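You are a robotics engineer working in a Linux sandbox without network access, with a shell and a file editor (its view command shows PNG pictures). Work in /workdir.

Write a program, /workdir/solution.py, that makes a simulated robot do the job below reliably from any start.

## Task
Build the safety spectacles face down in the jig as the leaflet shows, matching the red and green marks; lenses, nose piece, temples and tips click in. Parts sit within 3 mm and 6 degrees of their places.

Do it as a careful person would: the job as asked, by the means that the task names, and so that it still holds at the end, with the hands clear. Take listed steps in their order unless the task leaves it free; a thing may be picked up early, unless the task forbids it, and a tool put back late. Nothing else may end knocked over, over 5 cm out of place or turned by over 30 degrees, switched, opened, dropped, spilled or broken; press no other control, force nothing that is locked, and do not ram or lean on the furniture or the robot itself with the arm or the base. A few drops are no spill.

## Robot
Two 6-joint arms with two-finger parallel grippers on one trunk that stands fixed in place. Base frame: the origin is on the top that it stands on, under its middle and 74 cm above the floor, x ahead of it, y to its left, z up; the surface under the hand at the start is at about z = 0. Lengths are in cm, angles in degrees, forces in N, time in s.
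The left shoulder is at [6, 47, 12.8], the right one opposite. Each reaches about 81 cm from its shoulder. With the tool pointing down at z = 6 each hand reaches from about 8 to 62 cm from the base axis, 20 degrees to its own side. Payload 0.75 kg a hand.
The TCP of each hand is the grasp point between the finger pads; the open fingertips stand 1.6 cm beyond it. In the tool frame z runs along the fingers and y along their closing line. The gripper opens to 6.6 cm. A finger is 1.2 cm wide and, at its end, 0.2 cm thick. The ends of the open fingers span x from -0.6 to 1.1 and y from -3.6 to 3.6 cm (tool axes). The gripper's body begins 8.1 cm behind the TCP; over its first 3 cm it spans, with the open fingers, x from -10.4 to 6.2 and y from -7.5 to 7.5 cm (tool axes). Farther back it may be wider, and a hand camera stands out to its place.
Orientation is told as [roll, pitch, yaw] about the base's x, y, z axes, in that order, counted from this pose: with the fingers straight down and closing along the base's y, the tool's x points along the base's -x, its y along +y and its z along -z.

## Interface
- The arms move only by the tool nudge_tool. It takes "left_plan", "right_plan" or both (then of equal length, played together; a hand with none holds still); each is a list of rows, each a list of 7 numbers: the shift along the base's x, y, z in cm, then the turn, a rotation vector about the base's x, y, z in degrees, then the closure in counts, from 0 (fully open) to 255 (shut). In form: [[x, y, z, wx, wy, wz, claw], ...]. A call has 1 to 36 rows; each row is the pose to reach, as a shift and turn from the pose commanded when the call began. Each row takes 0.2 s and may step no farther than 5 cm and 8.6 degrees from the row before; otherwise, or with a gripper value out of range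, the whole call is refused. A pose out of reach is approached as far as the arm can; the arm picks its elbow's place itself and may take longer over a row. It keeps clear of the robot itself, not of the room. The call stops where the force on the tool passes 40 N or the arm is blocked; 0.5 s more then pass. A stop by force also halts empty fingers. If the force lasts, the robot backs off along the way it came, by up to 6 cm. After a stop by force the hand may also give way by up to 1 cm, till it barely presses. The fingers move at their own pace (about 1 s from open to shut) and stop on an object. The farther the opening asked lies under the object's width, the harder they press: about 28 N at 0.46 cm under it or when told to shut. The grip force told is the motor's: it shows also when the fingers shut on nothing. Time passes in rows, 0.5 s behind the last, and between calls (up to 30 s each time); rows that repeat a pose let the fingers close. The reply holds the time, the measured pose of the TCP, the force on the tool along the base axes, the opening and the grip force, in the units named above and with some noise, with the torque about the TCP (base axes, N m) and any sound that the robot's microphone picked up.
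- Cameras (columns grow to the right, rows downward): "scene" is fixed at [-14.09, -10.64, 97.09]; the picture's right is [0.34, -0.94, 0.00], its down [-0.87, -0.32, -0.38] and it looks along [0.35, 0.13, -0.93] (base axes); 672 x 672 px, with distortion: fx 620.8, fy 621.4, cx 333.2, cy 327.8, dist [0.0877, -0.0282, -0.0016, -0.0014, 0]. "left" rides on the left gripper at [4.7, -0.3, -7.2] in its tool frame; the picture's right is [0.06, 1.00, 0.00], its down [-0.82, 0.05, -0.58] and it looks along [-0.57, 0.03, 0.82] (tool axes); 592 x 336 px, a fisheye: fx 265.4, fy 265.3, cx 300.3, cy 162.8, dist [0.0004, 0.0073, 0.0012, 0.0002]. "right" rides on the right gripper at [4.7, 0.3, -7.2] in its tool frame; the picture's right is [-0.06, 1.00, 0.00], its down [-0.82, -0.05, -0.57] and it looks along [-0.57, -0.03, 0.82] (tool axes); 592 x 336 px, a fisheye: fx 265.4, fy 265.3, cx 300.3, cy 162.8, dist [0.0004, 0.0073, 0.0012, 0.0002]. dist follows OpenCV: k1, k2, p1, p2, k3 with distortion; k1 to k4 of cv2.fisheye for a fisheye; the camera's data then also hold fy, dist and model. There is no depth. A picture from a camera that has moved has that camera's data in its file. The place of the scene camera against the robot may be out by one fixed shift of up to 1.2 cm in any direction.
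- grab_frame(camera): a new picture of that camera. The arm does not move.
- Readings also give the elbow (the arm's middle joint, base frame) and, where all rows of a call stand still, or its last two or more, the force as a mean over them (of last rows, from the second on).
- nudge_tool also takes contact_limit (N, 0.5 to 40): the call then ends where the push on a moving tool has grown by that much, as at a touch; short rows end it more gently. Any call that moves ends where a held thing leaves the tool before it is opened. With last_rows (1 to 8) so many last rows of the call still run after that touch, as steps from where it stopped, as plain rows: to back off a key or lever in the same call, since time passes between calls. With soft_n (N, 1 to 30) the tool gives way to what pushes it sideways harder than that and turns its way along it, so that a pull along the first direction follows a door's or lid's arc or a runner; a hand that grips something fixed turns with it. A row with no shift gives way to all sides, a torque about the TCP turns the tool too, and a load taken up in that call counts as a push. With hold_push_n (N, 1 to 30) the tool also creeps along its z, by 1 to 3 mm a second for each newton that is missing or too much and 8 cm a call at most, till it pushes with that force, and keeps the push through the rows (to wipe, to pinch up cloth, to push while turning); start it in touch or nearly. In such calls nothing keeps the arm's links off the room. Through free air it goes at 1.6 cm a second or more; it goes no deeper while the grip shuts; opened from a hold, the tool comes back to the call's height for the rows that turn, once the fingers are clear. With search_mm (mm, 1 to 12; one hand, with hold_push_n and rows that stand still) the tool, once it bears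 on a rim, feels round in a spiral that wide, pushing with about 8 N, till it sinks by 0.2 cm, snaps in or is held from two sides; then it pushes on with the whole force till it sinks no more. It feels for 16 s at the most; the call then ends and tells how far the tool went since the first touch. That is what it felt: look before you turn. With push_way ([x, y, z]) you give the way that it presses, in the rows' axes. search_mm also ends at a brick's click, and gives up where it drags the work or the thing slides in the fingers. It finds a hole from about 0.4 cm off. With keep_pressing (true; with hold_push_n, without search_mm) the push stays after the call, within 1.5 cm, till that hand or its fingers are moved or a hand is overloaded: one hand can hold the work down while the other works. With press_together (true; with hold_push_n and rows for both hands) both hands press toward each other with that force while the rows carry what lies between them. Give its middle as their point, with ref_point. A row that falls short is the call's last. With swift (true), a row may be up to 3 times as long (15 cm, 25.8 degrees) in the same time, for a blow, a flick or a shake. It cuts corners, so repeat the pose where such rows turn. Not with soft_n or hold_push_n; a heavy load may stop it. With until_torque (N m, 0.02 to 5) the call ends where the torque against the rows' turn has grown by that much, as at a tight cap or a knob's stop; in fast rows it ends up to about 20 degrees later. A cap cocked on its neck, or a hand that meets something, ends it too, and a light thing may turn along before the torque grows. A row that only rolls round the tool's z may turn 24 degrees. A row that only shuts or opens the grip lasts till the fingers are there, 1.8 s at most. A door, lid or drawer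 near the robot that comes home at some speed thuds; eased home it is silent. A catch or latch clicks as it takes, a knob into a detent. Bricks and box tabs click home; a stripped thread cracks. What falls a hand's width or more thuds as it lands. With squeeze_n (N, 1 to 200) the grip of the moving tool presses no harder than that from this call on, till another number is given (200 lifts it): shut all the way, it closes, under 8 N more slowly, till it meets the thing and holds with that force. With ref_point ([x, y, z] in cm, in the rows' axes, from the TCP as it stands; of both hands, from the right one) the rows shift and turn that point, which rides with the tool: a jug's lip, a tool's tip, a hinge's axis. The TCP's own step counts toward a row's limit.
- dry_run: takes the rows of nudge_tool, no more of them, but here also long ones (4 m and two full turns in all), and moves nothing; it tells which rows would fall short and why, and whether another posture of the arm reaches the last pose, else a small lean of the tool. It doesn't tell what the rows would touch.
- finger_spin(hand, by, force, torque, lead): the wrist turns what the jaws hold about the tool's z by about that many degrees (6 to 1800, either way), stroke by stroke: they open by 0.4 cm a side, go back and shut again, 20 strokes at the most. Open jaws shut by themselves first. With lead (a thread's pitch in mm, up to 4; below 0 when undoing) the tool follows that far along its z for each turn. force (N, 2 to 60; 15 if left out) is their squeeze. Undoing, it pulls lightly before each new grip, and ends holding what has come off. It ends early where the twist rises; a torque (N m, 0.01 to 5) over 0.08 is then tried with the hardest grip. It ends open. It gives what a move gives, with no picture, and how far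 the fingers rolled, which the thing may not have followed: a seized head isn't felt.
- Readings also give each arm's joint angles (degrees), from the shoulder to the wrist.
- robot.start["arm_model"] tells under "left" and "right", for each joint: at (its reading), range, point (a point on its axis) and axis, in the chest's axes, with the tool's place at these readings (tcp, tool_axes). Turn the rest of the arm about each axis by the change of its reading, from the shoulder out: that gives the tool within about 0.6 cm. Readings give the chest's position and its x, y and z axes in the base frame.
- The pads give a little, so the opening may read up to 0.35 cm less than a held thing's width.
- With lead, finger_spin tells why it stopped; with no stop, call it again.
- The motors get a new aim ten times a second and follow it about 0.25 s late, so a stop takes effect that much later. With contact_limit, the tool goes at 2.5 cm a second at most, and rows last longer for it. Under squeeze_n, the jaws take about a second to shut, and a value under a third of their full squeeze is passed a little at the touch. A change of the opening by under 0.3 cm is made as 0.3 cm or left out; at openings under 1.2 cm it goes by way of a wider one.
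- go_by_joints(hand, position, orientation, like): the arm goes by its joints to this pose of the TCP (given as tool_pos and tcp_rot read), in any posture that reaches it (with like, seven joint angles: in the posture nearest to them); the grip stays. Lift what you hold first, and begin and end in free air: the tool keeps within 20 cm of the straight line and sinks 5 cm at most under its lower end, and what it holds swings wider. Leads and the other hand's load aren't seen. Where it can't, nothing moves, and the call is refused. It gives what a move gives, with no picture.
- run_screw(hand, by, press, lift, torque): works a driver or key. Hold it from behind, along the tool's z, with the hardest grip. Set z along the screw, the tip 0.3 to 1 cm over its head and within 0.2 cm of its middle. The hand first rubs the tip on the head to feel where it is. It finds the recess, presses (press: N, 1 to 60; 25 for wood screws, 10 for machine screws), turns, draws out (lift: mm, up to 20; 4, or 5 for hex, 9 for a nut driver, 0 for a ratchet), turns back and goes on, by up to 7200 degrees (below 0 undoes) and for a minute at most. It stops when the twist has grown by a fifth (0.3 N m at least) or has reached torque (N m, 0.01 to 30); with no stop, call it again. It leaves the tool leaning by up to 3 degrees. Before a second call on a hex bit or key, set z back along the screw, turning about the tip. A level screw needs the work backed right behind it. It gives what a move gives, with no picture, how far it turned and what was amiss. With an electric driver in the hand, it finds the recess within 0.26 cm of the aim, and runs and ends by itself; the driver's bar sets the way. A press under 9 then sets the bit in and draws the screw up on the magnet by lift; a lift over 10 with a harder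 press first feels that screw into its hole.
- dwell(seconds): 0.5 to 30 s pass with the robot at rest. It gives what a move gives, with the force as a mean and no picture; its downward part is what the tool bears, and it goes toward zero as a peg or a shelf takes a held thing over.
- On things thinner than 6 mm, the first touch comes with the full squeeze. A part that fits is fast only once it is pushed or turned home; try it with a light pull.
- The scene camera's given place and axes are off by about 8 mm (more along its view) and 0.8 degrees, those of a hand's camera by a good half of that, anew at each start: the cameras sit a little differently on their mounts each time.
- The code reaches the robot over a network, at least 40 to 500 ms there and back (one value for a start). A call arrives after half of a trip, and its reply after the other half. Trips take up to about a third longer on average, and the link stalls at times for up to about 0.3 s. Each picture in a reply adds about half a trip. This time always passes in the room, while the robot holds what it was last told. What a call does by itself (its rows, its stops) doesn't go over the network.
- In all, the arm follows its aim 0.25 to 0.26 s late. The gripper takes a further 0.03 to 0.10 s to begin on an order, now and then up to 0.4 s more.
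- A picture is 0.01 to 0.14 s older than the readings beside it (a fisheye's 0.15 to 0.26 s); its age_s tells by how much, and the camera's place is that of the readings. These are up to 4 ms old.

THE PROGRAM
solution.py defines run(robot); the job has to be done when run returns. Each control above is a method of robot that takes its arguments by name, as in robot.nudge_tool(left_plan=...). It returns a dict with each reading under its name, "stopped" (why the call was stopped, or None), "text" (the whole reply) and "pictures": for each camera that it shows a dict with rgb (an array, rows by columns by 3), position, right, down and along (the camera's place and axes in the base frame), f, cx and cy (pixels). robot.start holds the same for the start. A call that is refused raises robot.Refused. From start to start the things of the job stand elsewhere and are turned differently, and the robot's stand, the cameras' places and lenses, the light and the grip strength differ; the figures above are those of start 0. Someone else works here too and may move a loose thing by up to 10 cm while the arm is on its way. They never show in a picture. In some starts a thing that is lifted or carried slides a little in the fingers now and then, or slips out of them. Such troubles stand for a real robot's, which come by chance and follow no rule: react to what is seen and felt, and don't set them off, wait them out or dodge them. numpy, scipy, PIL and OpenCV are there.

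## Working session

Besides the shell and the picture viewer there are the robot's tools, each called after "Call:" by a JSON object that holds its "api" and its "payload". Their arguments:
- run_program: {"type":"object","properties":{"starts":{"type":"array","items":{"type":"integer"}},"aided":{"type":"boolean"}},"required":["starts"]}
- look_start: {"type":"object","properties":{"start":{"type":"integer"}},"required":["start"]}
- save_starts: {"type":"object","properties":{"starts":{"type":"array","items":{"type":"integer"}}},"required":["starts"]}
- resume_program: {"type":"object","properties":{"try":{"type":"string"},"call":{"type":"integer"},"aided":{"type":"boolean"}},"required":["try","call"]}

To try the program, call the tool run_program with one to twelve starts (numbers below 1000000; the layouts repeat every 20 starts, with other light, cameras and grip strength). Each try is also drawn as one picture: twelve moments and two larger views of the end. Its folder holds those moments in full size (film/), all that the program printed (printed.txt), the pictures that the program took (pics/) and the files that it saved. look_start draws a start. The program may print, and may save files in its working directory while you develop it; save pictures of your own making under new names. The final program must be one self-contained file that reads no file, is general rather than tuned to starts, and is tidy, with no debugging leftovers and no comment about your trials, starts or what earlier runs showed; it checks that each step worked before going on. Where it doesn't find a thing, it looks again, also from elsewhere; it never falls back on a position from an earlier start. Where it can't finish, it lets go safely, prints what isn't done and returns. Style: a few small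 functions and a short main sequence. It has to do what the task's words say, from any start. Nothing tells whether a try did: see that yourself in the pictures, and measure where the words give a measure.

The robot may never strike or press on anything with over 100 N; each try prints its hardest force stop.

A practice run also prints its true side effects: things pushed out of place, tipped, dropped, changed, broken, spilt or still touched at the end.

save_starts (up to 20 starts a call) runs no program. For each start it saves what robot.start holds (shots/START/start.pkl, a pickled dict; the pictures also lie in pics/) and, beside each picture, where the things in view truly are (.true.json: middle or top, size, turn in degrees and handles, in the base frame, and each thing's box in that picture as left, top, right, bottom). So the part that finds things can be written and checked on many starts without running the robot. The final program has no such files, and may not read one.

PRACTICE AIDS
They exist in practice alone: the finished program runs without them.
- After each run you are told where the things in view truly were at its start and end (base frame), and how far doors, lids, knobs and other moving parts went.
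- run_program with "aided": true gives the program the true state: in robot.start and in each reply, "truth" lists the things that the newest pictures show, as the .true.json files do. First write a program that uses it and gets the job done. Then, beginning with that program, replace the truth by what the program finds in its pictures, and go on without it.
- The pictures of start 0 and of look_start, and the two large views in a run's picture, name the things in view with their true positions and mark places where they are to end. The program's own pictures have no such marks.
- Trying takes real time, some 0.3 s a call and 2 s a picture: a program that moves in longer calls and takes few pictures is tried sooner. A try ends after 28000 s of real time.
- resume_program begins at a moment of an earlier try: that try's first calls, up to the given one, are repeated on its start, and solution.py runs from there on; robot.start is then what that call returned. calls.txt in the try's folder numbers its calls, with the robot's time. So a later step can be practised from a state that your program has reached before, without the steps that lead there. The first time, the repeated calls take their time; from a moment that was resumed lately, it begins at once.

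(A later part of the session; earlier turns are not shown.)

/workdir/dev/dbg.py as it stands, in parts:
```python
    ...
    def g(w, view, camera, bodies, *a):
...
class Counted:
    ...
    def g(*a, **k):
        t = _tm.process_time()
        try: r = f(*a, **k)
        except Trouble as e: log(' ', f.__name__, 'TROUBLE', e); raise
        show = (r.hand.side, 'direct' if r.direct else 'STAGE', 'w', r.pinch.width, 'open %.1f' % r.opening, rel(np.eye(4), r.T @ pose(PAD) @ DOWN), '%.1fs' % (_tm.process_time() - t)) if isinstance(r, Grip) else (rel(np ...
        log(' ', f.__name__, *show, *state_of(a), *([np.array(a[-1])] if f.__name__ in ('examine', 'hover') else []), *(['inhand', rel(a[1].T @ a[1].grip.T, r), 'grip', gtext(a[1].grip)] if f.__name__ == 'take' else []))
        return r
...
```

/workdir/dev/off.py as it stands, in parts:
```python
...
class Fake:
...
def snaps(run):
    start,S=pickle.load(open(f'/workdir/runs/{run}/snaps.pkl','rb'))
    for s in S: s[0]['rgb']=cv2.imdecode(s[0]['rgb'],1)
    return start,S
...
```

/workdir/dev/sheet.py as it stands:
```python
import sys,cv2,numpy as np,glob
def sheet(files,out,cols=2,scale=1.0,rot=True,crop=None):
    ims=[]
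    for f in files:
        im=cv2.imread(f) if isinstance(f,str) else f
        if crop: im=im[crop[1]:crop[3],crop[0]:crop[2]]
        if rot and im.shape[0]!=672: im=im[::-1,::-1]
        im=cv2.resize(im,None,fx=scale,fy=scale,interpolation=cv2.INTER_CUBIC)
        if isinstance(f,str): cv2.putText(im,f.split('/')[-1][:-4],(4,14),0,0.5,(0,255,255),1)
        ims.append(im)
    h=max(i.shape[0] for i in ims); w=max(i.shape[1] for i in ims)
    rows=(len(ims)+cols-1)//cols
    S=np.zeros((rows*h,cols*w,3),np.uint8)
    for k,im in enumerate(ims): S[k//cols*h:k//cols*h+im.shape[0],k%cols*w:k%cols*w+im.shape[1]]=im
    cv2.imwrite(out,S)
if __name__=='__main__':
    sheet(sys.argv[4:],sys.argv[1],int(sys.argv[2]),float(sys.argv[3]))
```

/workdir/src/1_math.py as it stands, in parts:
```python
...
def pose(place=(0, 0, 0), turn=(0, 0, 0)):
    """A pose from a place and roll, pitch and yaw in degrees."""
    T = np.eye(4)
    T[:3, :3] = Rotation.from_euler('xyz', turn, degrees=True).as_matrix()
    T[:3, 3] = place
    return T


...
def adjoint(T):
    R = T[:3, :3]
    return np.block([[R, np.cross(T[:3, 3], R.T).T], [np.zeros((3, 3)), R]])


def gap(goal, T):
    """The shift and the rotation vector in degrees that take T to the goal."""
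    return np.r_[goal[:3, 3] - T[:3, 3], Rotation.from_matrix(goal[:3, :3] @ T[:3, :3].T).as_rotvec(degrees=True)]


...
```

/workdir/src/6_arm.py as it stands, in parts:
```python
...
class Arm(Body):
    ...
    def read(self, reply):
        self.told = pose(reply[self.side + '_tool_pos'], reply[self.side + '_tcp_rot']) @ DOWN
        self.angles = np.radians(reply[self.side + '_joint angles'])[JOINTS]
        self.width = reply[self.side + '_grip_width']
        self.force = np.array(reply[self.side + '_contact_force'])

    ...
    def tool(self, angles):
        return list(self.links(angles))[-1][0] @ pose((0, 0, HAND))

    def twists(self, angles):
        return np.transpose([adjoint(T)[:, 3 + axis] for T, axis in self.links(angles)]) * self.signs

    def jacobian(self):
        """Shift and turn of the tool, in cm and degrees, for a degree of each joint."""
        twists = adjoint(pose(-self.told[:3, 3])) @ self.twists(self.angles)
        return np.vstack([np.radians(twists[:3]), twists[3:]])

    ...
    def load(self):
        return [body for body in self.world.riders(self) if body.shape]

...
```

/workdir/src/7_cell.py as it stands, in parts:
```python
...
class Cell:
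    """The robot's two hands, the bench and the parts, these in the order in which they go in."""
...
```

```bash
cd /workdir; grep -v -e look -e ' sink True' -e ' go True' runs/023_start0/log.txt | head -90 | cut -c1-190
```

```text
   0     0 MARK fra0
  16    33   take fra [-3.34 25.05  2.52  0.74  0.21  0.82] inhand [ 0.16 -0.01  0.16 -0.61  0.15  0.29] grip left direct w1.26 open 2.7 [  1.   -0.    0.2   0.  -10.  -90. ]
  40    60   sink False l w1.23 F [2. 2. 7.] lead [-0.63  0.22 -1.33] [ 0.12 -0.09  0.14 -0.31 -0.17  0.06]
  45    65   let_go l w2.63 F [-0. -0. -3.] lead [ 0.   -0.05  0.68] fra [ 0.16 -0.03  0.18 -0.21 -0.07  0.04]
  46    65 END fra True [-0.06  0.03  0.05  0.46  0.22 -0.04] frame [-0.06  0.03  0.05  0.46  0.22 -0.04]
  46    65 MARK redlen0
  54    83   recognise [31.76 32.14  2.48  8.61  5.37  1.74] 0.92 redlen [ 6.02 26.29 -0.95 -0.44 -0.33  0.07]
  54    83   examine True redlen [ 6.07 26.26 -0.98 -0.35  0.57 -0.56] [31.67 32.2   2.55]
  69   103   take redlen [ 5.96 26.31  2.32 -1.48  0.59 -0.33] inhand [ 0.02 -0.01  0.17 -0.42 -0.52 -0.31] grip left direct w3.89 open 5.3 [ -0.   -0.    0.3   0.  -15.  -90. ]
  84   123   sink False l w3.78 F [ 1.  4. 16.] lead [-0.3   0.23 -0.63] [ 0.07 -0.12  0.37 -0.4  -0.27  0.06]
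  89   128   let_go l w5.26 F [ 0.  0. -4.] lead [-0.06 -0.03  0.73] redlen [-0.14 -0.26  0.45 -0.61 -0.09  0.09] fra [-0.05  0.05  0.05  0.3   0.43 -0.04]
  99   138    !! snap None
 103   141   press l w0.00 F [-1.  0. -3.] lead [0.02 0.03 0.58] redlen [-0.01 -0.03  0.07 -0.26 -0.05  0.38]
 104   141 END redlen True [-0.02 -0.01  0.   -0.52  0.04  0.56] frame [0.06 0.04 0.04 0.27 0.41 0.18]
 104   141 MARK grelen0
 110   156   recognise [31.9  22.34  2.73  7.57  8.44  1.33] 0.92 grelen [ 6.   23.67 -0.81 -0.29 -0.34 -0.14]
 110   156   examine True grelen [ 6.2  23.71 -0.84  0.86  2.68 -1.19] [31.68 22.2   2.55]
 125   176   take grelen [ 6.56 23.77  2.94 -0.46 -0.65 -0.3 ] inhand [-0.    0.03 -0.01  0.46  0.15 -0.3 ] grip left direct w3.89 open 5.3 [ -0.   -0.    0.3   0.  -15.  -90. ]
 139   193   sink False l w3.78 F [ 2. -2.  7.] lead [-0.29  0.56 -0.85] [ 0.02 -0.17  0.24 -0.48 -0.15 -0.27]
 144   198   let_go l w5.26 F [-1.  1. -3.] lead [0.03 0.03 0.81] grelen [ 0.08 -0.32  0.38 -0.57 -0.15 -0.36] fra [0.05 0.02 0.05 0.29 0.3  0.05]
 155   208    !! snap None
 159   211   press l w0.00 F [-1.  0. -3.] lead [-0.05 -0.04  0.67] grelen [-0.01 -0.04  0.04 -0.49 -0.24 -0.14]
 160   211 END grelen True [-0.01  0.02 -0.01 -0.55 -0.08  0.2 ] frame [-0.03  0.02  0.05  0.27  0.26 -0.34]
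 160   211 MARK nospie0
 169   237   recognise [  29.5   -38.2     1.03    0.98  -25.25 -172.7 ] 0.82 nospie [ -3.74 -30.07  -2.1   -0.27  -0.26   0.34]
 169   237   examine True nospie [   3.02  -40.46   -2.57    0.92  -17.66 -174.78] [ 30.22 -38.06   0.51]
 181   256   take nospie [   3.11  -40.65    0.46    1.47  -13.94 -175.76] inhand [ 0.05 -0.05  0.14  0.2   0.95  0.72] grip right direct w1.52 open 2.9 [  0.1   0.    0.3   0.  -10.  180. ]
 194   283   sink False r w1.48 F [-4. -6. -1.] lead [ 0.26  0.13 -1.24] [-0.13  0.13  2.74  0.56 -0.22 -0.06]
 212   313    !! snap stopped in row 5 (right hand): it sank and bears again, or is held from two sides; the commanded pose is now the measured one
 212   313    search ['the right tool went since the first touch: [0.05, -0.18, -0.56]', 'heard: snap', 'stopped in row 5 (right hand): it sank and bears again, or is held from two sides; th
 212   313   plug True r w1.51 F [-0.  0.  2.] lead [0. 0. 0.] nospie [ 0.1  -0.08  0.05  1.44 -0.56  0.34]
 217   318   let_go r w2.91 F [ 1. -0. -4.] lead [-0.02  0.03  0.69] nospie [ 0.09 -0.08  0.06  1.44 -0.56  0.34] fra [-0.04 -0.01  0.03  0.16 -0.12 -0.24]
 218   318 END nospie True [ 0.06  0.01  0.13  0.8  -0.54 -0.91] frame [-0.03 -0.06  0.02  0.11 -0.21  0.34]
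 218   318 MARK gretem0
 234   352   take gretem [  3.85 -15.48   0.41   0.14   0.9   -2.53] inhand [ 0.28  0.03  0.15 -0.27 -0.13 -1.3 ] grip right direct w0.39 open 1.8 [  0.3   0.    3.1   0.  -35.    0. ]
 244   374    !! snap stopped in row 5 (right hand): it sank and bears again, or is held from two sides; the commanded pose is now the measured one
 244   374    search ['the right tool went since the first touch: [0.46, 0.01, -0.82]', 'heard: snap', 'stopped in row 5 (right hand): it sank and bears again, or is held from two sides; the
 244   374   plug True r w0.28 F [-1. -0.  4.] lead [0. 0. 0.] gretem [ 0.47  0.16  0.23  1.58 -1.26  0.69]
 249   379   let_go r w1.79 F [ 0.  0. -4.] lead [ 0.03 -0.    0.67] gretem [ 0.38  0.16  0.18  1.48 -0.95  0.73] fra [-0.01 -0.06  0.04  0.03  0.34  0.37]
 250   379 END gretem True [ 0.38 -0.03 -0.03 -0.09 -2.23 -0.18] frame [-0.22 -0.03  0.43  0.97  6.85  2.41]
 250   379 MARK fra1
 271   420   take fra [-0.16 -0.13  3.21  2.3   6.71  3.18] inhand [ 0.21  0.02  0.03  0.13  0.34 -0.07] grip left direct w4.80 open 6.2 [ -0.    3.3   0.2   0.  -15.  -90. ]
 290   437   sink False l w4.73 F [ 2. -1.  5.] lead [-0.53  0.3  -1.13] [ 0.14 -0.02  0.11 -0.25 -0.15  0.06]
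 295   442   let_go l w6.22 F [-0.  0. -3.] lead [ 0.23 -0.08  0.85] fra [ 0.13 -0.03  0.12 -0.25 -0.15  0.06]
 296   442 END fra True [-0.05  0.04  0.04  0.2   0.42  0.02] frame [-0.05  0.04  0.04  0.2   0.42  0.02]
 296   442 MARK redtem0
 315   474   take redtem [  4.21 -24.66   0.45  -0.09   1.01  -2.03] inhand [-0.19  0.03  0.03  0.53  0.3  -0.48] grip right direct w0.88 open 2.3 [  0.    0.2   3.1   0.  -30.   90. ]
 330   502    !! snap stopped in row 5 (right hand): it sank and bears again, or is held from two sides; the commanded pose is now the measured one
 330   502    search ['the right tool went since the first touch: [0.03, 0.0, -0.12]', 'heard: snap', 'stopped in row 5 (right hand): it sank and bears again, or is held from two sides; the 
 330   502   plug True r w0.78 F [-2. -3.  0.] lead [0. 0. 0.] redtem [-0.01  0.17 -0.01  1.83  0.08  0.26]
 335   507   let_go r w2.30 F [ 1.  3. -2.] lead [-0.07 -0.07  0.73] redtem [-0.02  0.1  -0.01  1.62  0.15  0.4 ] fra [-0.05  0.03  0.03  0.14  0.33  0.03]
 336   507 END redtem True [-0.05  0.03 -0.03 -0.5   0.38  0.86] frame [ 0.   -0.02  0.03  0.08  0.32 -0.09]
 336   507 MARK greshi0
 353   540   take greshi [ -3.34 -15.36   0.65   0.31  -0.02   1.14] inhand [-0.01 -0.    0.05  0.   -0.2   0.08] grip right direct w4.02 open 5.4 [ -1.4   0.2   0.6   0.  -40.   90. ]
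 395   587   thread True r w3.95 F [1. 1. 3.] lead [-0.18  0.03 -0.69] greshi [-0.06  0.02  2.33  0.03 -0.2   0.16]
 400   592   let_go r w5.46 F [ 1.  1. -4.] lead [0.04 0.25 0.61] greshi [-0.11 -0.09  2.17  0.14 -0.11  0.24] gretem [  0.13   0.32  -0.54  -1.5   -0.14 -13.78]
 401   592 END greshi True [-0.   -0.   -0.   -0.    0.01  0.  ] frame [ 0.2  -0.03  0.45  1.63 -2.62 -2.5 ]
 401   592 MARK fra2
 421   631   take fra [ 0.12 -0.07  3.03  2.53 -1.5  -1.37] inhand [-0.1   0.01 -0.06 -0.36  0.35  0.88] grip left direct w4.80 open 5.5 [  0.   -3.3   0.3   0.  -20.  -90. ]
 439   650   sink False l w4.62 F [3. 2. 5.] lead [-0.49  0.2  -1.17] [ 0.09  0.02  0.24  0.13 -0.37 -0.23]
 444   655   let_go l w5.52 F [-1.  0. -3.] lead [0.07 0.19 0.59] fra [ 0.04 -0.12  0.16 -0.18 -0.46 -0.12]
 445   655 END fra True [-0.07  0.03  0.09  0.6   0.67 -0.12] frame [-0.07  0.03  0.09  0.6   0.67 -0.12]
 445   655 MARK redshi0
 464   695   take redshi [ -3.37 -24.63   0.35   0.24  -0.42  -0.29] inhand [-0.18 -0.01  0.08 -0.16 -0.21 -0.5 ] grip right direct w4.02 open 5.4 [ -1.4   0.2   0.6   0.  -40.   90. ]
 480   723   sink False r w3.98 F [-1. -2. -1.] lead [-0.11  0.12 -0.97] [ 0.15  0.07 12.27  0.94  0.17 -0.01]
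 498   738   sink False r w3.98 F [-2. -4.  6.] lead [-0.03  0.02 -2.29] [-0.02  0.1  10.87  0.37  0.02  0.03]
 501   741   sink False r w3.98 F [-0. -1. 12.] lead [ 0.02 -0.33 -1.8 ] [ 0.01  0.15 10.87  0.58 -0.19  0.04]
 501   741   thread False r w3.98 F [-0. -1. 12.] lead [ 0.02 -0.33 -1.8 ] redshi [ 0.01  0.15 10.87  0.58 -0.19  0.04]
 529   764   sink False r w3.98 F [ 1.  1. 11.] lead [-0.1  -0.29 -2.1 ] [-0.05  0.18  9.25  0.87 -0.33  0.27]
 529   764   thread False r w3.98 F [ 1.  1. 11.] lead [-0.1  -0.29 -2.1 ] redshi [-0.05  0.18  9.25  0.87 -0.33  0.27]
 546   778   sink False r w3.98 F [-2. -2. -2.] lead [ 0.23  0.33 -0.98] [ 0.   -0.1  11.39  0.12  0.11  0.05]
 561   790   sink False r w3.98 F [0. 0. 6.] lead [-0.2  -0.05 -1.33] [ 0.03  0.13  9.22  0.81 -0.16 -0.01]
 561   790   thread False r w3.98 F [0. 0. 6.] lead [-0.2  -0.05 -1.33] redshi [ 0.03  0.13  9.22  0.81 -0.16 -0.01]
 587   812   sink False r w3.98 F [ 0. -1. 11.] lead [ 0.07 -0.19 -3.12] [-0.   -0.07 10.96  0.17 -0.09 -0.03]
 590   814   sink False r w3.98 F [ 0.  2. 12.] lead [ 0.07  0.02 -1.59] [-0.02 -0.05 10.96  0.34  0.16  0.06]
 590   814   thread False r w3.98 F [ 0.  2. 12.] lead [ 0.07  0.02 -1.59] redshi [-0.02 -0.05 10.96  0.34  0.16  0.06]
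 604   826   sink False r w3.98 F [1. 1. 8.] lead [-0.16 -0.15 -0.24] [-0.02  0.07  9.39  0.73 -0.41  0.38]
 604   826   thread False r w3.98 F [1. 1. 8.] lead [-0.16 -0.15 -0.24] redshi [-0.02  0.07  9.39  0.73 -0.41  0.38]
 619   839   sink False r w3.98 F [1. 1. 1.] lead [ 0.23  0.19 -0.92] [-0.04 -0.03 11.64  0.41  0.    0.03]
 637   854   sink False r w3.98 F [ 2.  4. 12.] lead [-0.15 -0.16 -1.65] [ 0.04  0.22  9.34  1.17 -0.23 -0.15]
 637   854   thread False r w3.98 F [ 2.  4. 12.] lead [-0.15 -0.16 -1.65] redshi [ 0.04  0.22  9.34  1.17 -0.23 -0.15]
 652   866   sink False r w3.98 F [-3. -5. -0.] lead [ 0.03  0.26 -1.02] [-0.    0.14 12.08  0.72 -0.16 -0.12]
 667   879   sink False r w3.98 F [ 2.  4. 11.] lead [-0.01 -0.29 -1.94] [-0.03  0.31  9.35  1.02 -0.03  0.23]
 667   879   thread False r w3.98 F [ 2.  4. 11.] lead [-0.01 -0.29 -1.94] redshi [-0.03  0.31  9.35  1.02 -0.03  0.23]
 679   889   sink False r w3.98 F [ 0. -1.  1.] lead [-0.11  0.43 -0.8 ] [ 0.08 -0.26 11.95  0.22 -0.11 -0.11]
 695   902   sink False r w3.95 F [ 4.  7. 11.] lead [-0.16  0.06 -2.02] [ 0.05  0.03 10.94  0.73  0.11  0.08]
 698   905   sink False r w3.95 F [2. 1. 8.] lead [-0.21  0.11 -1.33] [ 0.07 -0.23 10.94  0.17 -0.35  0.17]
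 698   905   thread False r w3.95 F [2. 1. 8.] lead [-0.21  0.11 -1.33] redshi [ 0.07 -0.23 10.94  0.17 -0.35  0.17]
 700   907 TROUBLE red side shield it does not go in
 700   907 END redshi False [ 0.12 -0.75 11.26 -1.55 -0.11 -0.32] frame [-0.06  0.05  0.06 -0.07  0.61 -0.97]
```

```bash
cd /workdir && cat > dev/m0.py <<'E'
exec(open('/workdir/dev/off.py').read())
def seq(run):
    start,_=pickle.load(open(f'/workdir/runs/{run}/snaps.pkl','rb')); C=pickle.load(open(f'/workdir/runs/{run}/calls.pkl','rb')); c=Cell(Fake(start)); out={}
    for h in c.hands:
        def ik(T,q):
            for _ in range(4):
                E=h.tool(q)@off; J=adjoint(pose(-E[:3,3]))@h.twists(q); g=gap(T,E); g[3:]=np.radians(g[3:]); q=q+np.linalg.solve(J,g)
            return q
        off=np.eye(4); rows=[]; told=h.told; q=ik(told,h.angles); aim=told.copy(); qa=q.copy()
        for n,k,kw,r,pics in C:
            if k=='nudge_tool' and h.side+'_plan' in kw:
                w=np.array(kw[h.side+'_plan'][-1][:6]); h.read(r)
                A=aim.copy(); A[:3,3]+=w[:3]; A[:3,:3]=Rotation.from_rotvec(w[3:],degrees=True).as_matrix()@aim[:3,:3]
                if r['stopped']: A=h.told.copy()
                q2=ik(h.told,h.angles); qa2=ik(A,h.angles)
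                rows.append(dict(n=n,rows=len(kw[h.side+'_plan']),w=w,q0=q,q=q2,a0=qa,a=qa2,F=h.force,d=gap(h.told,told),lead=gap(A,h.told),stop=r['stopped'],J=h.jacobian(),ang=h.angles,tq=r[h.side+'_wrist_torque']))
                told,q,aim,qa=h.told,q2,A,qa2
        out[h.side]=rows
    return out
if __name__=='__main__':
    R=seq(sys.argv[1])[sys.argv[2]]
    for r in R:
        if int(sys.argv[3])<=r['n']<=int(sys.argv[4]): print(r['n'],r['rows'],'cmd',r['w'][:3],'got',r['d'][:3],'da',np.degrees(r['a']-r['a0']),'dq',np.degrees(r['q']-r['q0']),'a-q',np.degrees(r['a']-r['q']))
E
python dev/m0.py 023_start0 left 20 41; python dev/m0.py 023_start0 right 470 500
```

```text
20 1 cmd [0.02 0.07 1.48] got [-0.11  0.15 -0.02] da [-0.13 -1.86  0.21  0.19  0.43  0.28] dq [ 0.02  0.01 -0.05 -0.02  0.6  -0.24] a-q [ 0.73 -0.94 -0.03 -1.31 -1.08  1.63]
21 1 cmd [ 0.03 -0.13  0.65] got [ 0.   -0.16  0.15] da [-0.03 -0.84  0.23  0.23 -0.51  0.25] dq [ 0.02 -0.19  0.09  0.23 -0.49  0.39] a-q [ 0.69 -1.59  0.11 -1.31 -1.1   1.49]
22 1 cmd [-0.06  0.18  0.47] got [-0.05 -0.1   0.55] da [-0.06 -0.66  0.11  0.04  0.54 -0.49] dq [-0.01 -0.62  0.    0.34  0.   -0.14] a-q [ 0.64 -1.63  0.22 -1.61 -0.56  1.13]
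24 2 cmd [-0.32  0.1  -2.15] got [-0.24  0.22 -0.61] da [ 0.48  1.94  0.98 -0.53 -1.4   0.72] dq [ 0.36 -0.02  1.22 -0.59 -1.05  0.44] a-q [ 0.76  0.33 -0.02 -1.54 -0.91  1.41]
25 1 cmd [-0.09  0.   -0.2 ] got [-0.07  0.   -0.06] da [ 0.05  0.11  0.24  0.14 -0.29 -0.06] dq [ 0.09 -0.02  0.16 -0.03 -0.16  0.18] a-q [ 0.72  0.46  0.06 -1.38 -1.04  1.17]
26 1 cmd [-0.04  0.   -0.2 ] got [-0.01  0.   -0.04] da [-0.    0.15  0.17  0.16 -0.25 -0.18] dq [ 0.03  0.07 -0.05 -0.06  0.06  0.06] a-q [ 0.69  0.54  0.28 -1.16 -1.35  0.93]
27 1 cmd [-0.04  0.   -0.2 ] got [-0.08 -0.02 -0.13] da [-0.02  0.13  0.22  0.2  -0.32 -0.22] dq [ 0.08  0.02  0.25  0.08 -0.36 -0.1 ] a-q [ 0.59  0.65  0.24 -1.04 -1.31  0.8 ]
28 1 cmd [ 0.01  0.02 -0.2 ] got [-0.15 -0.05 -0.12] da [-0.07  0.17  0.13  0.16 -0.23 -0.17] dq [-0.01  0.11  0.08  0.56 -0.07 -0.13] a-q [ 0.53  0.7   0.29 -1.44 -1.47  0.76]
29 1 cmd [ 0.11  0.04 -0.17] got [-0.01 -0.04 -0.28] da [-0.07  0.14  0.12 -0.18 -0.26 -0.09] dq [ 0.04  0.32  0.04 -0.01 -0.26 -0.08] a-q [ 0.42  0.52  0.37 -1.6  -1.47  0.76]
31 1 cmd [ 0.24  0.03 -0.15] got [ 0.11  0.1  -0.33] da [-0.19  0.22 -0.06 -0.22 -0.2  -0.05] dq [-0.1   0.01  0.69 -0.1  -0.99 -0.23] a-q [ 0.33  0.73 -0.39 -1.72 -0.69  0.93]
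32 1 cmd [ 0.09  0.03 -0.15] got [ 0.17  0.08 -0.01] da [-0.05  0.21 -0.06 -0.17 -0.02  0.1 ] dq [-0.2  -0.01  0.03 -0.06 -0.05 -0.16] a-q [ 0.48  0.94 -0.47 -1.82 -0.66  1.19]
33 1 cmd [-0.02 -0.02 -0.15] got [ 0.09  0.11 -0.24] da [ 0.07  0.21 -0.07 -0.13 -0.01  0.2 ] dq [ 0.01  0.22  0.08 -0.48 -0.06  0.06] a-q [ 0.54  0.94 -0.62 -1.47 -0.61  1.33]
34 1 cmd [-0.07 -0.08 -0.2 ] got [-0.01 -0.03 -0.11] da [ 0.07  0.24  0.03  0.18 -0.27  0.12] dq [ 0.01  0.2  -0.12  0.05  0.05 -0.03] a-q [ 0.6   0.98 -0.47 -1.34 -0.93  1.48]
35 1 cmd [-0.07 -0.07 -0.2 ] got [-0.06 -0.02 -0.11] da [ 0.06  0.17  0.15  0.16 -0.4   0.12] dq [-0.03  0.14 -0.    0.32 -0.   -0.13] a-q [ 0.69  1.   -0.32 -1.5  -1.33  1.73]
36 1 cmd [-0.03 -0.06 -0.2 ] got [ 0.11 -0.19 -0.17] da [ 0.08  0.14  0.21 -0.02 -0.51  0.19] dq [ 0.03  0.24  0.   -0.05 -0.74  0.41] a-q [ 0.74  0.9  -0.12 -1.47 -1.09  1.51]
37 1 cmd [-0.09  0.06 -0.2 ] got [-0.02 -0.02 -0.13] da [ 0.06  0.08  0.27  0.01 -0.21 -0.06] dq [ 0.06  0.04  0.22 -0.06 -0.41  0.17] a-q [ 0.74  0.93 -0.07 -1.4  -0.89  1.28]
38 1 cmd [-0.07  0.08 -0.2 ] got [-0.01  0.05 -0.18] da [ 0.02  0.12  0.2   0.05 -0.08 -0.17] dq [ 0.01  0.05  0.3  -0.04 -0.37 -0.21] a-q [ 0.75  1.   -0.17 -1.31 -0.61  1.32]
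39 1 cmd [-0.07  0.05 -0.2 ] got [ 0.    0.   -0.01] da [ 0.02  0.18  0.1   0.08 -0.03 -0.06] dq [ 0.    0.01  0.01  0.   -0.02 -0.  ] a-q [ 0.78  1.17 -0.08 -1.23 -0.62  1.26]
40 1 cmd [-0.07  0.05 -0.2 ] got [0. 0. 0.] da [ 0.02  0.18  0.1   0.08 -0.03 -0.06] dq [-0.04  0.03 -0.04  0.12  0.07 -0.1 ] a-q [ 0.84  1.32  0.06 -1.27 -0.72  1.3 ]
41 1 cmd [ 0.57 -0.2   1.2 ] got [0.   0.   0.01] da [-0.38 -1.16 -0.37 -0.31 -0.14 -0.14] dq [-0.02 -0.06  0.09  0.06 -0.12 -0.06] a-q [ 0.48  0.22 -0.39 -1.65 -0.74  1.22]
470 1 cmd [0.21 0.02 0.95] got [-0.13  0.03  0.42] da [-0.25 -0.36 -1.    0.01  0.75  0.  ] dq [-0.    0.02 -0.88  0.12  1.16  0.08] a-q [-0.13 -1.52  0.89  0.13 -0.42 -0.38]
471 1 cmd [0.3  0.02 0.51] got [ 0.17 -0.01  0.21] da [-0.11 -0.35 -0.14 -0.47 -0.5  -0.12] dq [-0.04 -0.07 -0.29 -0.53  0.09 -0.03] a-q [-0.2  -1.81  1.04  0.2  -1.   -0.46]
472 1 cmd [-0.05 -0.07  0.02] got [0.15 0.2  0.09] da [-0.06 -0.31  0.6   0.5  -0.49 -0.06] dq [-0.14  0.05  0.14  0.72 -0.93 -0.31] a-q [-0.13 -2.17  1.5  -0.03 -0.56 -0.21]
474 2 cmd [-0.31  0.45 -1.01] got [-0.09  0.27 -0.93] da [ 2.16 -0.58  3.3  -5.42 -6.21  9.57] dq [ 2.02 -0.86  3.55 -6.05 -6.33  9.72] a-q [ 0.01 -1.89  1.26  0.6  -0.44 -0.36]
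475 1 cmd [-0.11  0.04 -0.2 ] got [-0.22  0.01 -0.03] da [-0.11  0.2   0.04  1.03  0.14 -0.65] dq [-0.02 -0.08  0.26  1.07 -0.03 -0.34] a-q [-0.08 -1.6   1.04  0.56 -0.27 -0.67]
476 1 cmd [ 0.02  0.03 -0.2 ] got [-0.11 -0.11 -0.08] da [-0.1   0.26 -0.1   0.4   0.13 -0.47] dq [-0.06 -0.   -0.02  0.34  0.59 -0.68] a-q [-0.12 -1.34  0.96  0.62 -0.73 -0.46]
477 1 cmd [ 0.09  0.1  -0.2 ] got [0.   0.01 0.04] da [-0.06  0.28 -0.02  0.22 -0.31 -0.1 ] dq [-0.01 -0.04  0.03  0.07 -0.08 -0.06] a-q [-0.17 -1.02  0.91  0.77 -0.96 -0.5 ]
478 1 cmd [ 0.09  0.09 -0.2 ] got [0.06 0.12 0.22] da [-0.06  0.3  -0.07  0.16 -0.22 -0.05] dq [-0.01  0.05 -0.38  0.03  0.02  0.12] a-q [-0.21 -0.77  1.22  0.9  -1.2  -0.67]
479 1 cmd [ 0.05  0.02 -0.2 ] got [0.05 0.09 0.14] da [-0.05  0.22 -0.03  0.06 -0.01 -0.  ] dq [ 0.05 -0.07  0.02 -0.13 -0.45  0.23] a-q [-0.31 -0.49  1.18  1.09 -0.76 -0.9 ]
480 1 cmd [ 0.02 -0.04 -0.2 ] got [ 0.21 -0.05  0.06] da [-0.08  0.22 -0.15  0.08  0.39 -0.07] dq [-0.45  0.02 -0.02  1.16  0.07 -0.99] a-q [ 0.06 -0.29  1.05  0.   -0.44  0.02]
482 1 cmd [-0.08 -0.01 -0.15] got [-0.01 -0.21 -0.18] da [ 0.4   0.4  -0.92 -2.07  1.28  1.85] dq [ 0.39  0.06 -0.37 -2.58  1.01  2.19] a-q [ 0.06  0.06  0.5   0.51 -0.17 -0.32]
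483 1 cmd [-0.06  0.13 -0.15] got [0.02 0.   0.15] da [ 0.12  0.45 -0.6  -0.28  0.52  0.33] dq [-0.02 -0.03 -0.24 -0.07  0.27  0.08] a-q [ 0.21  0.54  0.14  0.29  0.08 -0.07]
484 1 cmd [-0.07  0.13 -0.15] got [-0.24  0.15 -0.18] da [ 0.14  0.44 -0.6  -0.27  0.52  0.33] dq [ 0.3   0.47 -0.67 -0.37  0.76  0.44] a-q [ 0.05  0.51  0.21  0.39 -0.16 -0.18]
485 1 cmd [ 0.07  0.04 -0.15] got [-0.01  0.06 -0.2 ] da [-0.04  0.2  -0.05  0.02 -0.11 -0.03] dq [-0.01  0.3  -0.17  0.13  0.14 -0.2 ] a-q [ 0.01  0.42  0.34  0.29 -0.41 -0.01]
486 1 cmd [ 0.07  0.01 -0.15] got [-0.01  0.06  0.04] da [-0.04  0.06  0.22  0.02 -0.39 -0.  ] dq [ 0.05  0.03 -0.09 -0.08 -0.08  0.19] a-q [-0.08  0.45  0.65  0.39 -0.72 -0.21]
487 1 cmd [ 0.08 -0.03 -0.15] got [ 0.08  0.07 -0.09] da [-0.07  0.04  0.24  0.05 -0.31 -0.09] dq [-0.06  0.13  0.05  0.2  -0.34 -0.07] a-q [-0.09  0.35  0.85  0.23 -0.68 -0.23]
488 1 cmd [ 0.03 -0.07 -0.15] got [ 0.09  0.04 -0.04] da [-0.03 -0.03  0.29 -0.05 -0.19 -0.09] dq [-0.07  0.    0.21  0.2  -0.5  -0.46] a-q [-0.05  0.32  0.93 -0.01 -0.37  0.15]
489 1 cmd [-0.02 -0.1  -0.15] got [ 0.07 -0.12 -0.36] da [ 0.01 -0.02  0.21 -0.17  0.07  0.19] dq [ 0.    0.03  0.52 -0.39 -0.37  0.48] a-q [-0.04  0.26  0.62  0.21  0.06 -0.15]
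490 1 cmd [-0.06 -0.03 -0.15] got [-0.01 -0.01 -0.07] da [ 0.01  0.04  0.19  0.18 -0.07 -0.26] dq [-0.01  0.05  0.    0.05  0.06 -0.13] a-q [-0.02  0.25  0.8   0.35 -0.07 -0.28]
491 1 cmd [-0.05 -0.02 -0.15] got [-0.01  0.01 -0.03] da [ 0.01  0.02  0.23  0.18 -0.17 -0.21] dq [ 0.02  0.02  0.02  0.   -0.05  0.  ] a-q [-0.02  0.25  1.01  0.53 -0.19 -0.49]
492 1 cmd [-0.05 -0.02 -0.15] got [-0.18 -0.05 -0.13] da [ 0.01  0.02  0.24  0.19 -0.17 -0.23] dq [ 0.04 -0.07  0.31  0.46  0.01 -0.44] a-q [-0.06  0.33  0.94  0.25 -0.36 -0.28]
493 1 cmd [ 0.06  0.01 -0.15] got [ 0.09 -0.02 -0.16] da [-0.02  0.09  0.16 -0.04 -0.31 -0.02] dq [-0.02  0.04  0.25 -0.21 -0.38  0.01] a-q [-0.06  0.38  0.86  0.41 -0.29 -0.31]
494 1 cmd [ 0.01  0.02 -0.15] got [-0.01  0.01  0.  ] da [-0.01  0.1   0.14  0.13 -0.23 -0.09] dq [-0.04  0.04 -0.06  0.2   0.09 -0.33] a-q [-0.04  0.45  1.05  0.34 -0.61 -0.07]
495 1 cmd [ 0.02  0.01 -0.15] got [0.01 0.02 0.  ] da [ 0.01  0.08  0.17  0.   -0.28  0.11] dq [ 0.01 -0.01  0.06 -0.01 -0.17  0.09] a-q [-0.04  0.54  1.16  0.36 -0.72 -0.06]
496 1 cmd [ 0.01  0.   -0.15] got [0.04 0.07 0.01] da [ 0.    0.09  0.13  0.01 -0.18  0.06] dq [ 0.01  0.01  0.1   0.06 -0.43  0.1 ] a-q [-0.04  0.62  1.19  0.3  -0.48 -0.1 ]
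497 1 cmd [-0.01 -0.04 -0.15] got [0.01 0.03 0.  ] da [-0.    0.08  0.07 -0.04  0.08  0.01] dq [ 0.03  0.    0.05 -0.08 -0.19  0.08] a-q [-0.08  0.7   1.21  0.35 -0.21 -0.17]
498 1 cmd [-0.02 -0.06 -0.15] got [-0.04 -0.02  0.  ] da [-0.02  0.08  0.04  0.01  0.19 -0.04] dq [-0.03  0.02 -0.07  0.21  0.25 -0.18] a-q [-0.07  0.76  1.32  0.14 -0.26 -0.03]
499 1 cmd [-0.   -0.04 -0.2 ] got [0.01 0.01 0.  ] da [ 0.01  0.1   0.13 -0.1  -0.03  0.04] dq [ 0.03  0.   -0.01 -0.17 -0.05  0.15] a-q [-0.09  0.86  1.46  0.21 -0.24 -0.14]
500 1 cmd [-0.01 -0.05 -0.2 ] got [0.03 0.02 0.  ] da [-0.01  0.1   0.14  0.   -0.   -0.05] dq [-0.03 -0.03  0.14  0.16 -0.29 -0.24] a-q [-0.07  0.99  1.46  0.04  0.05  0.05]
```

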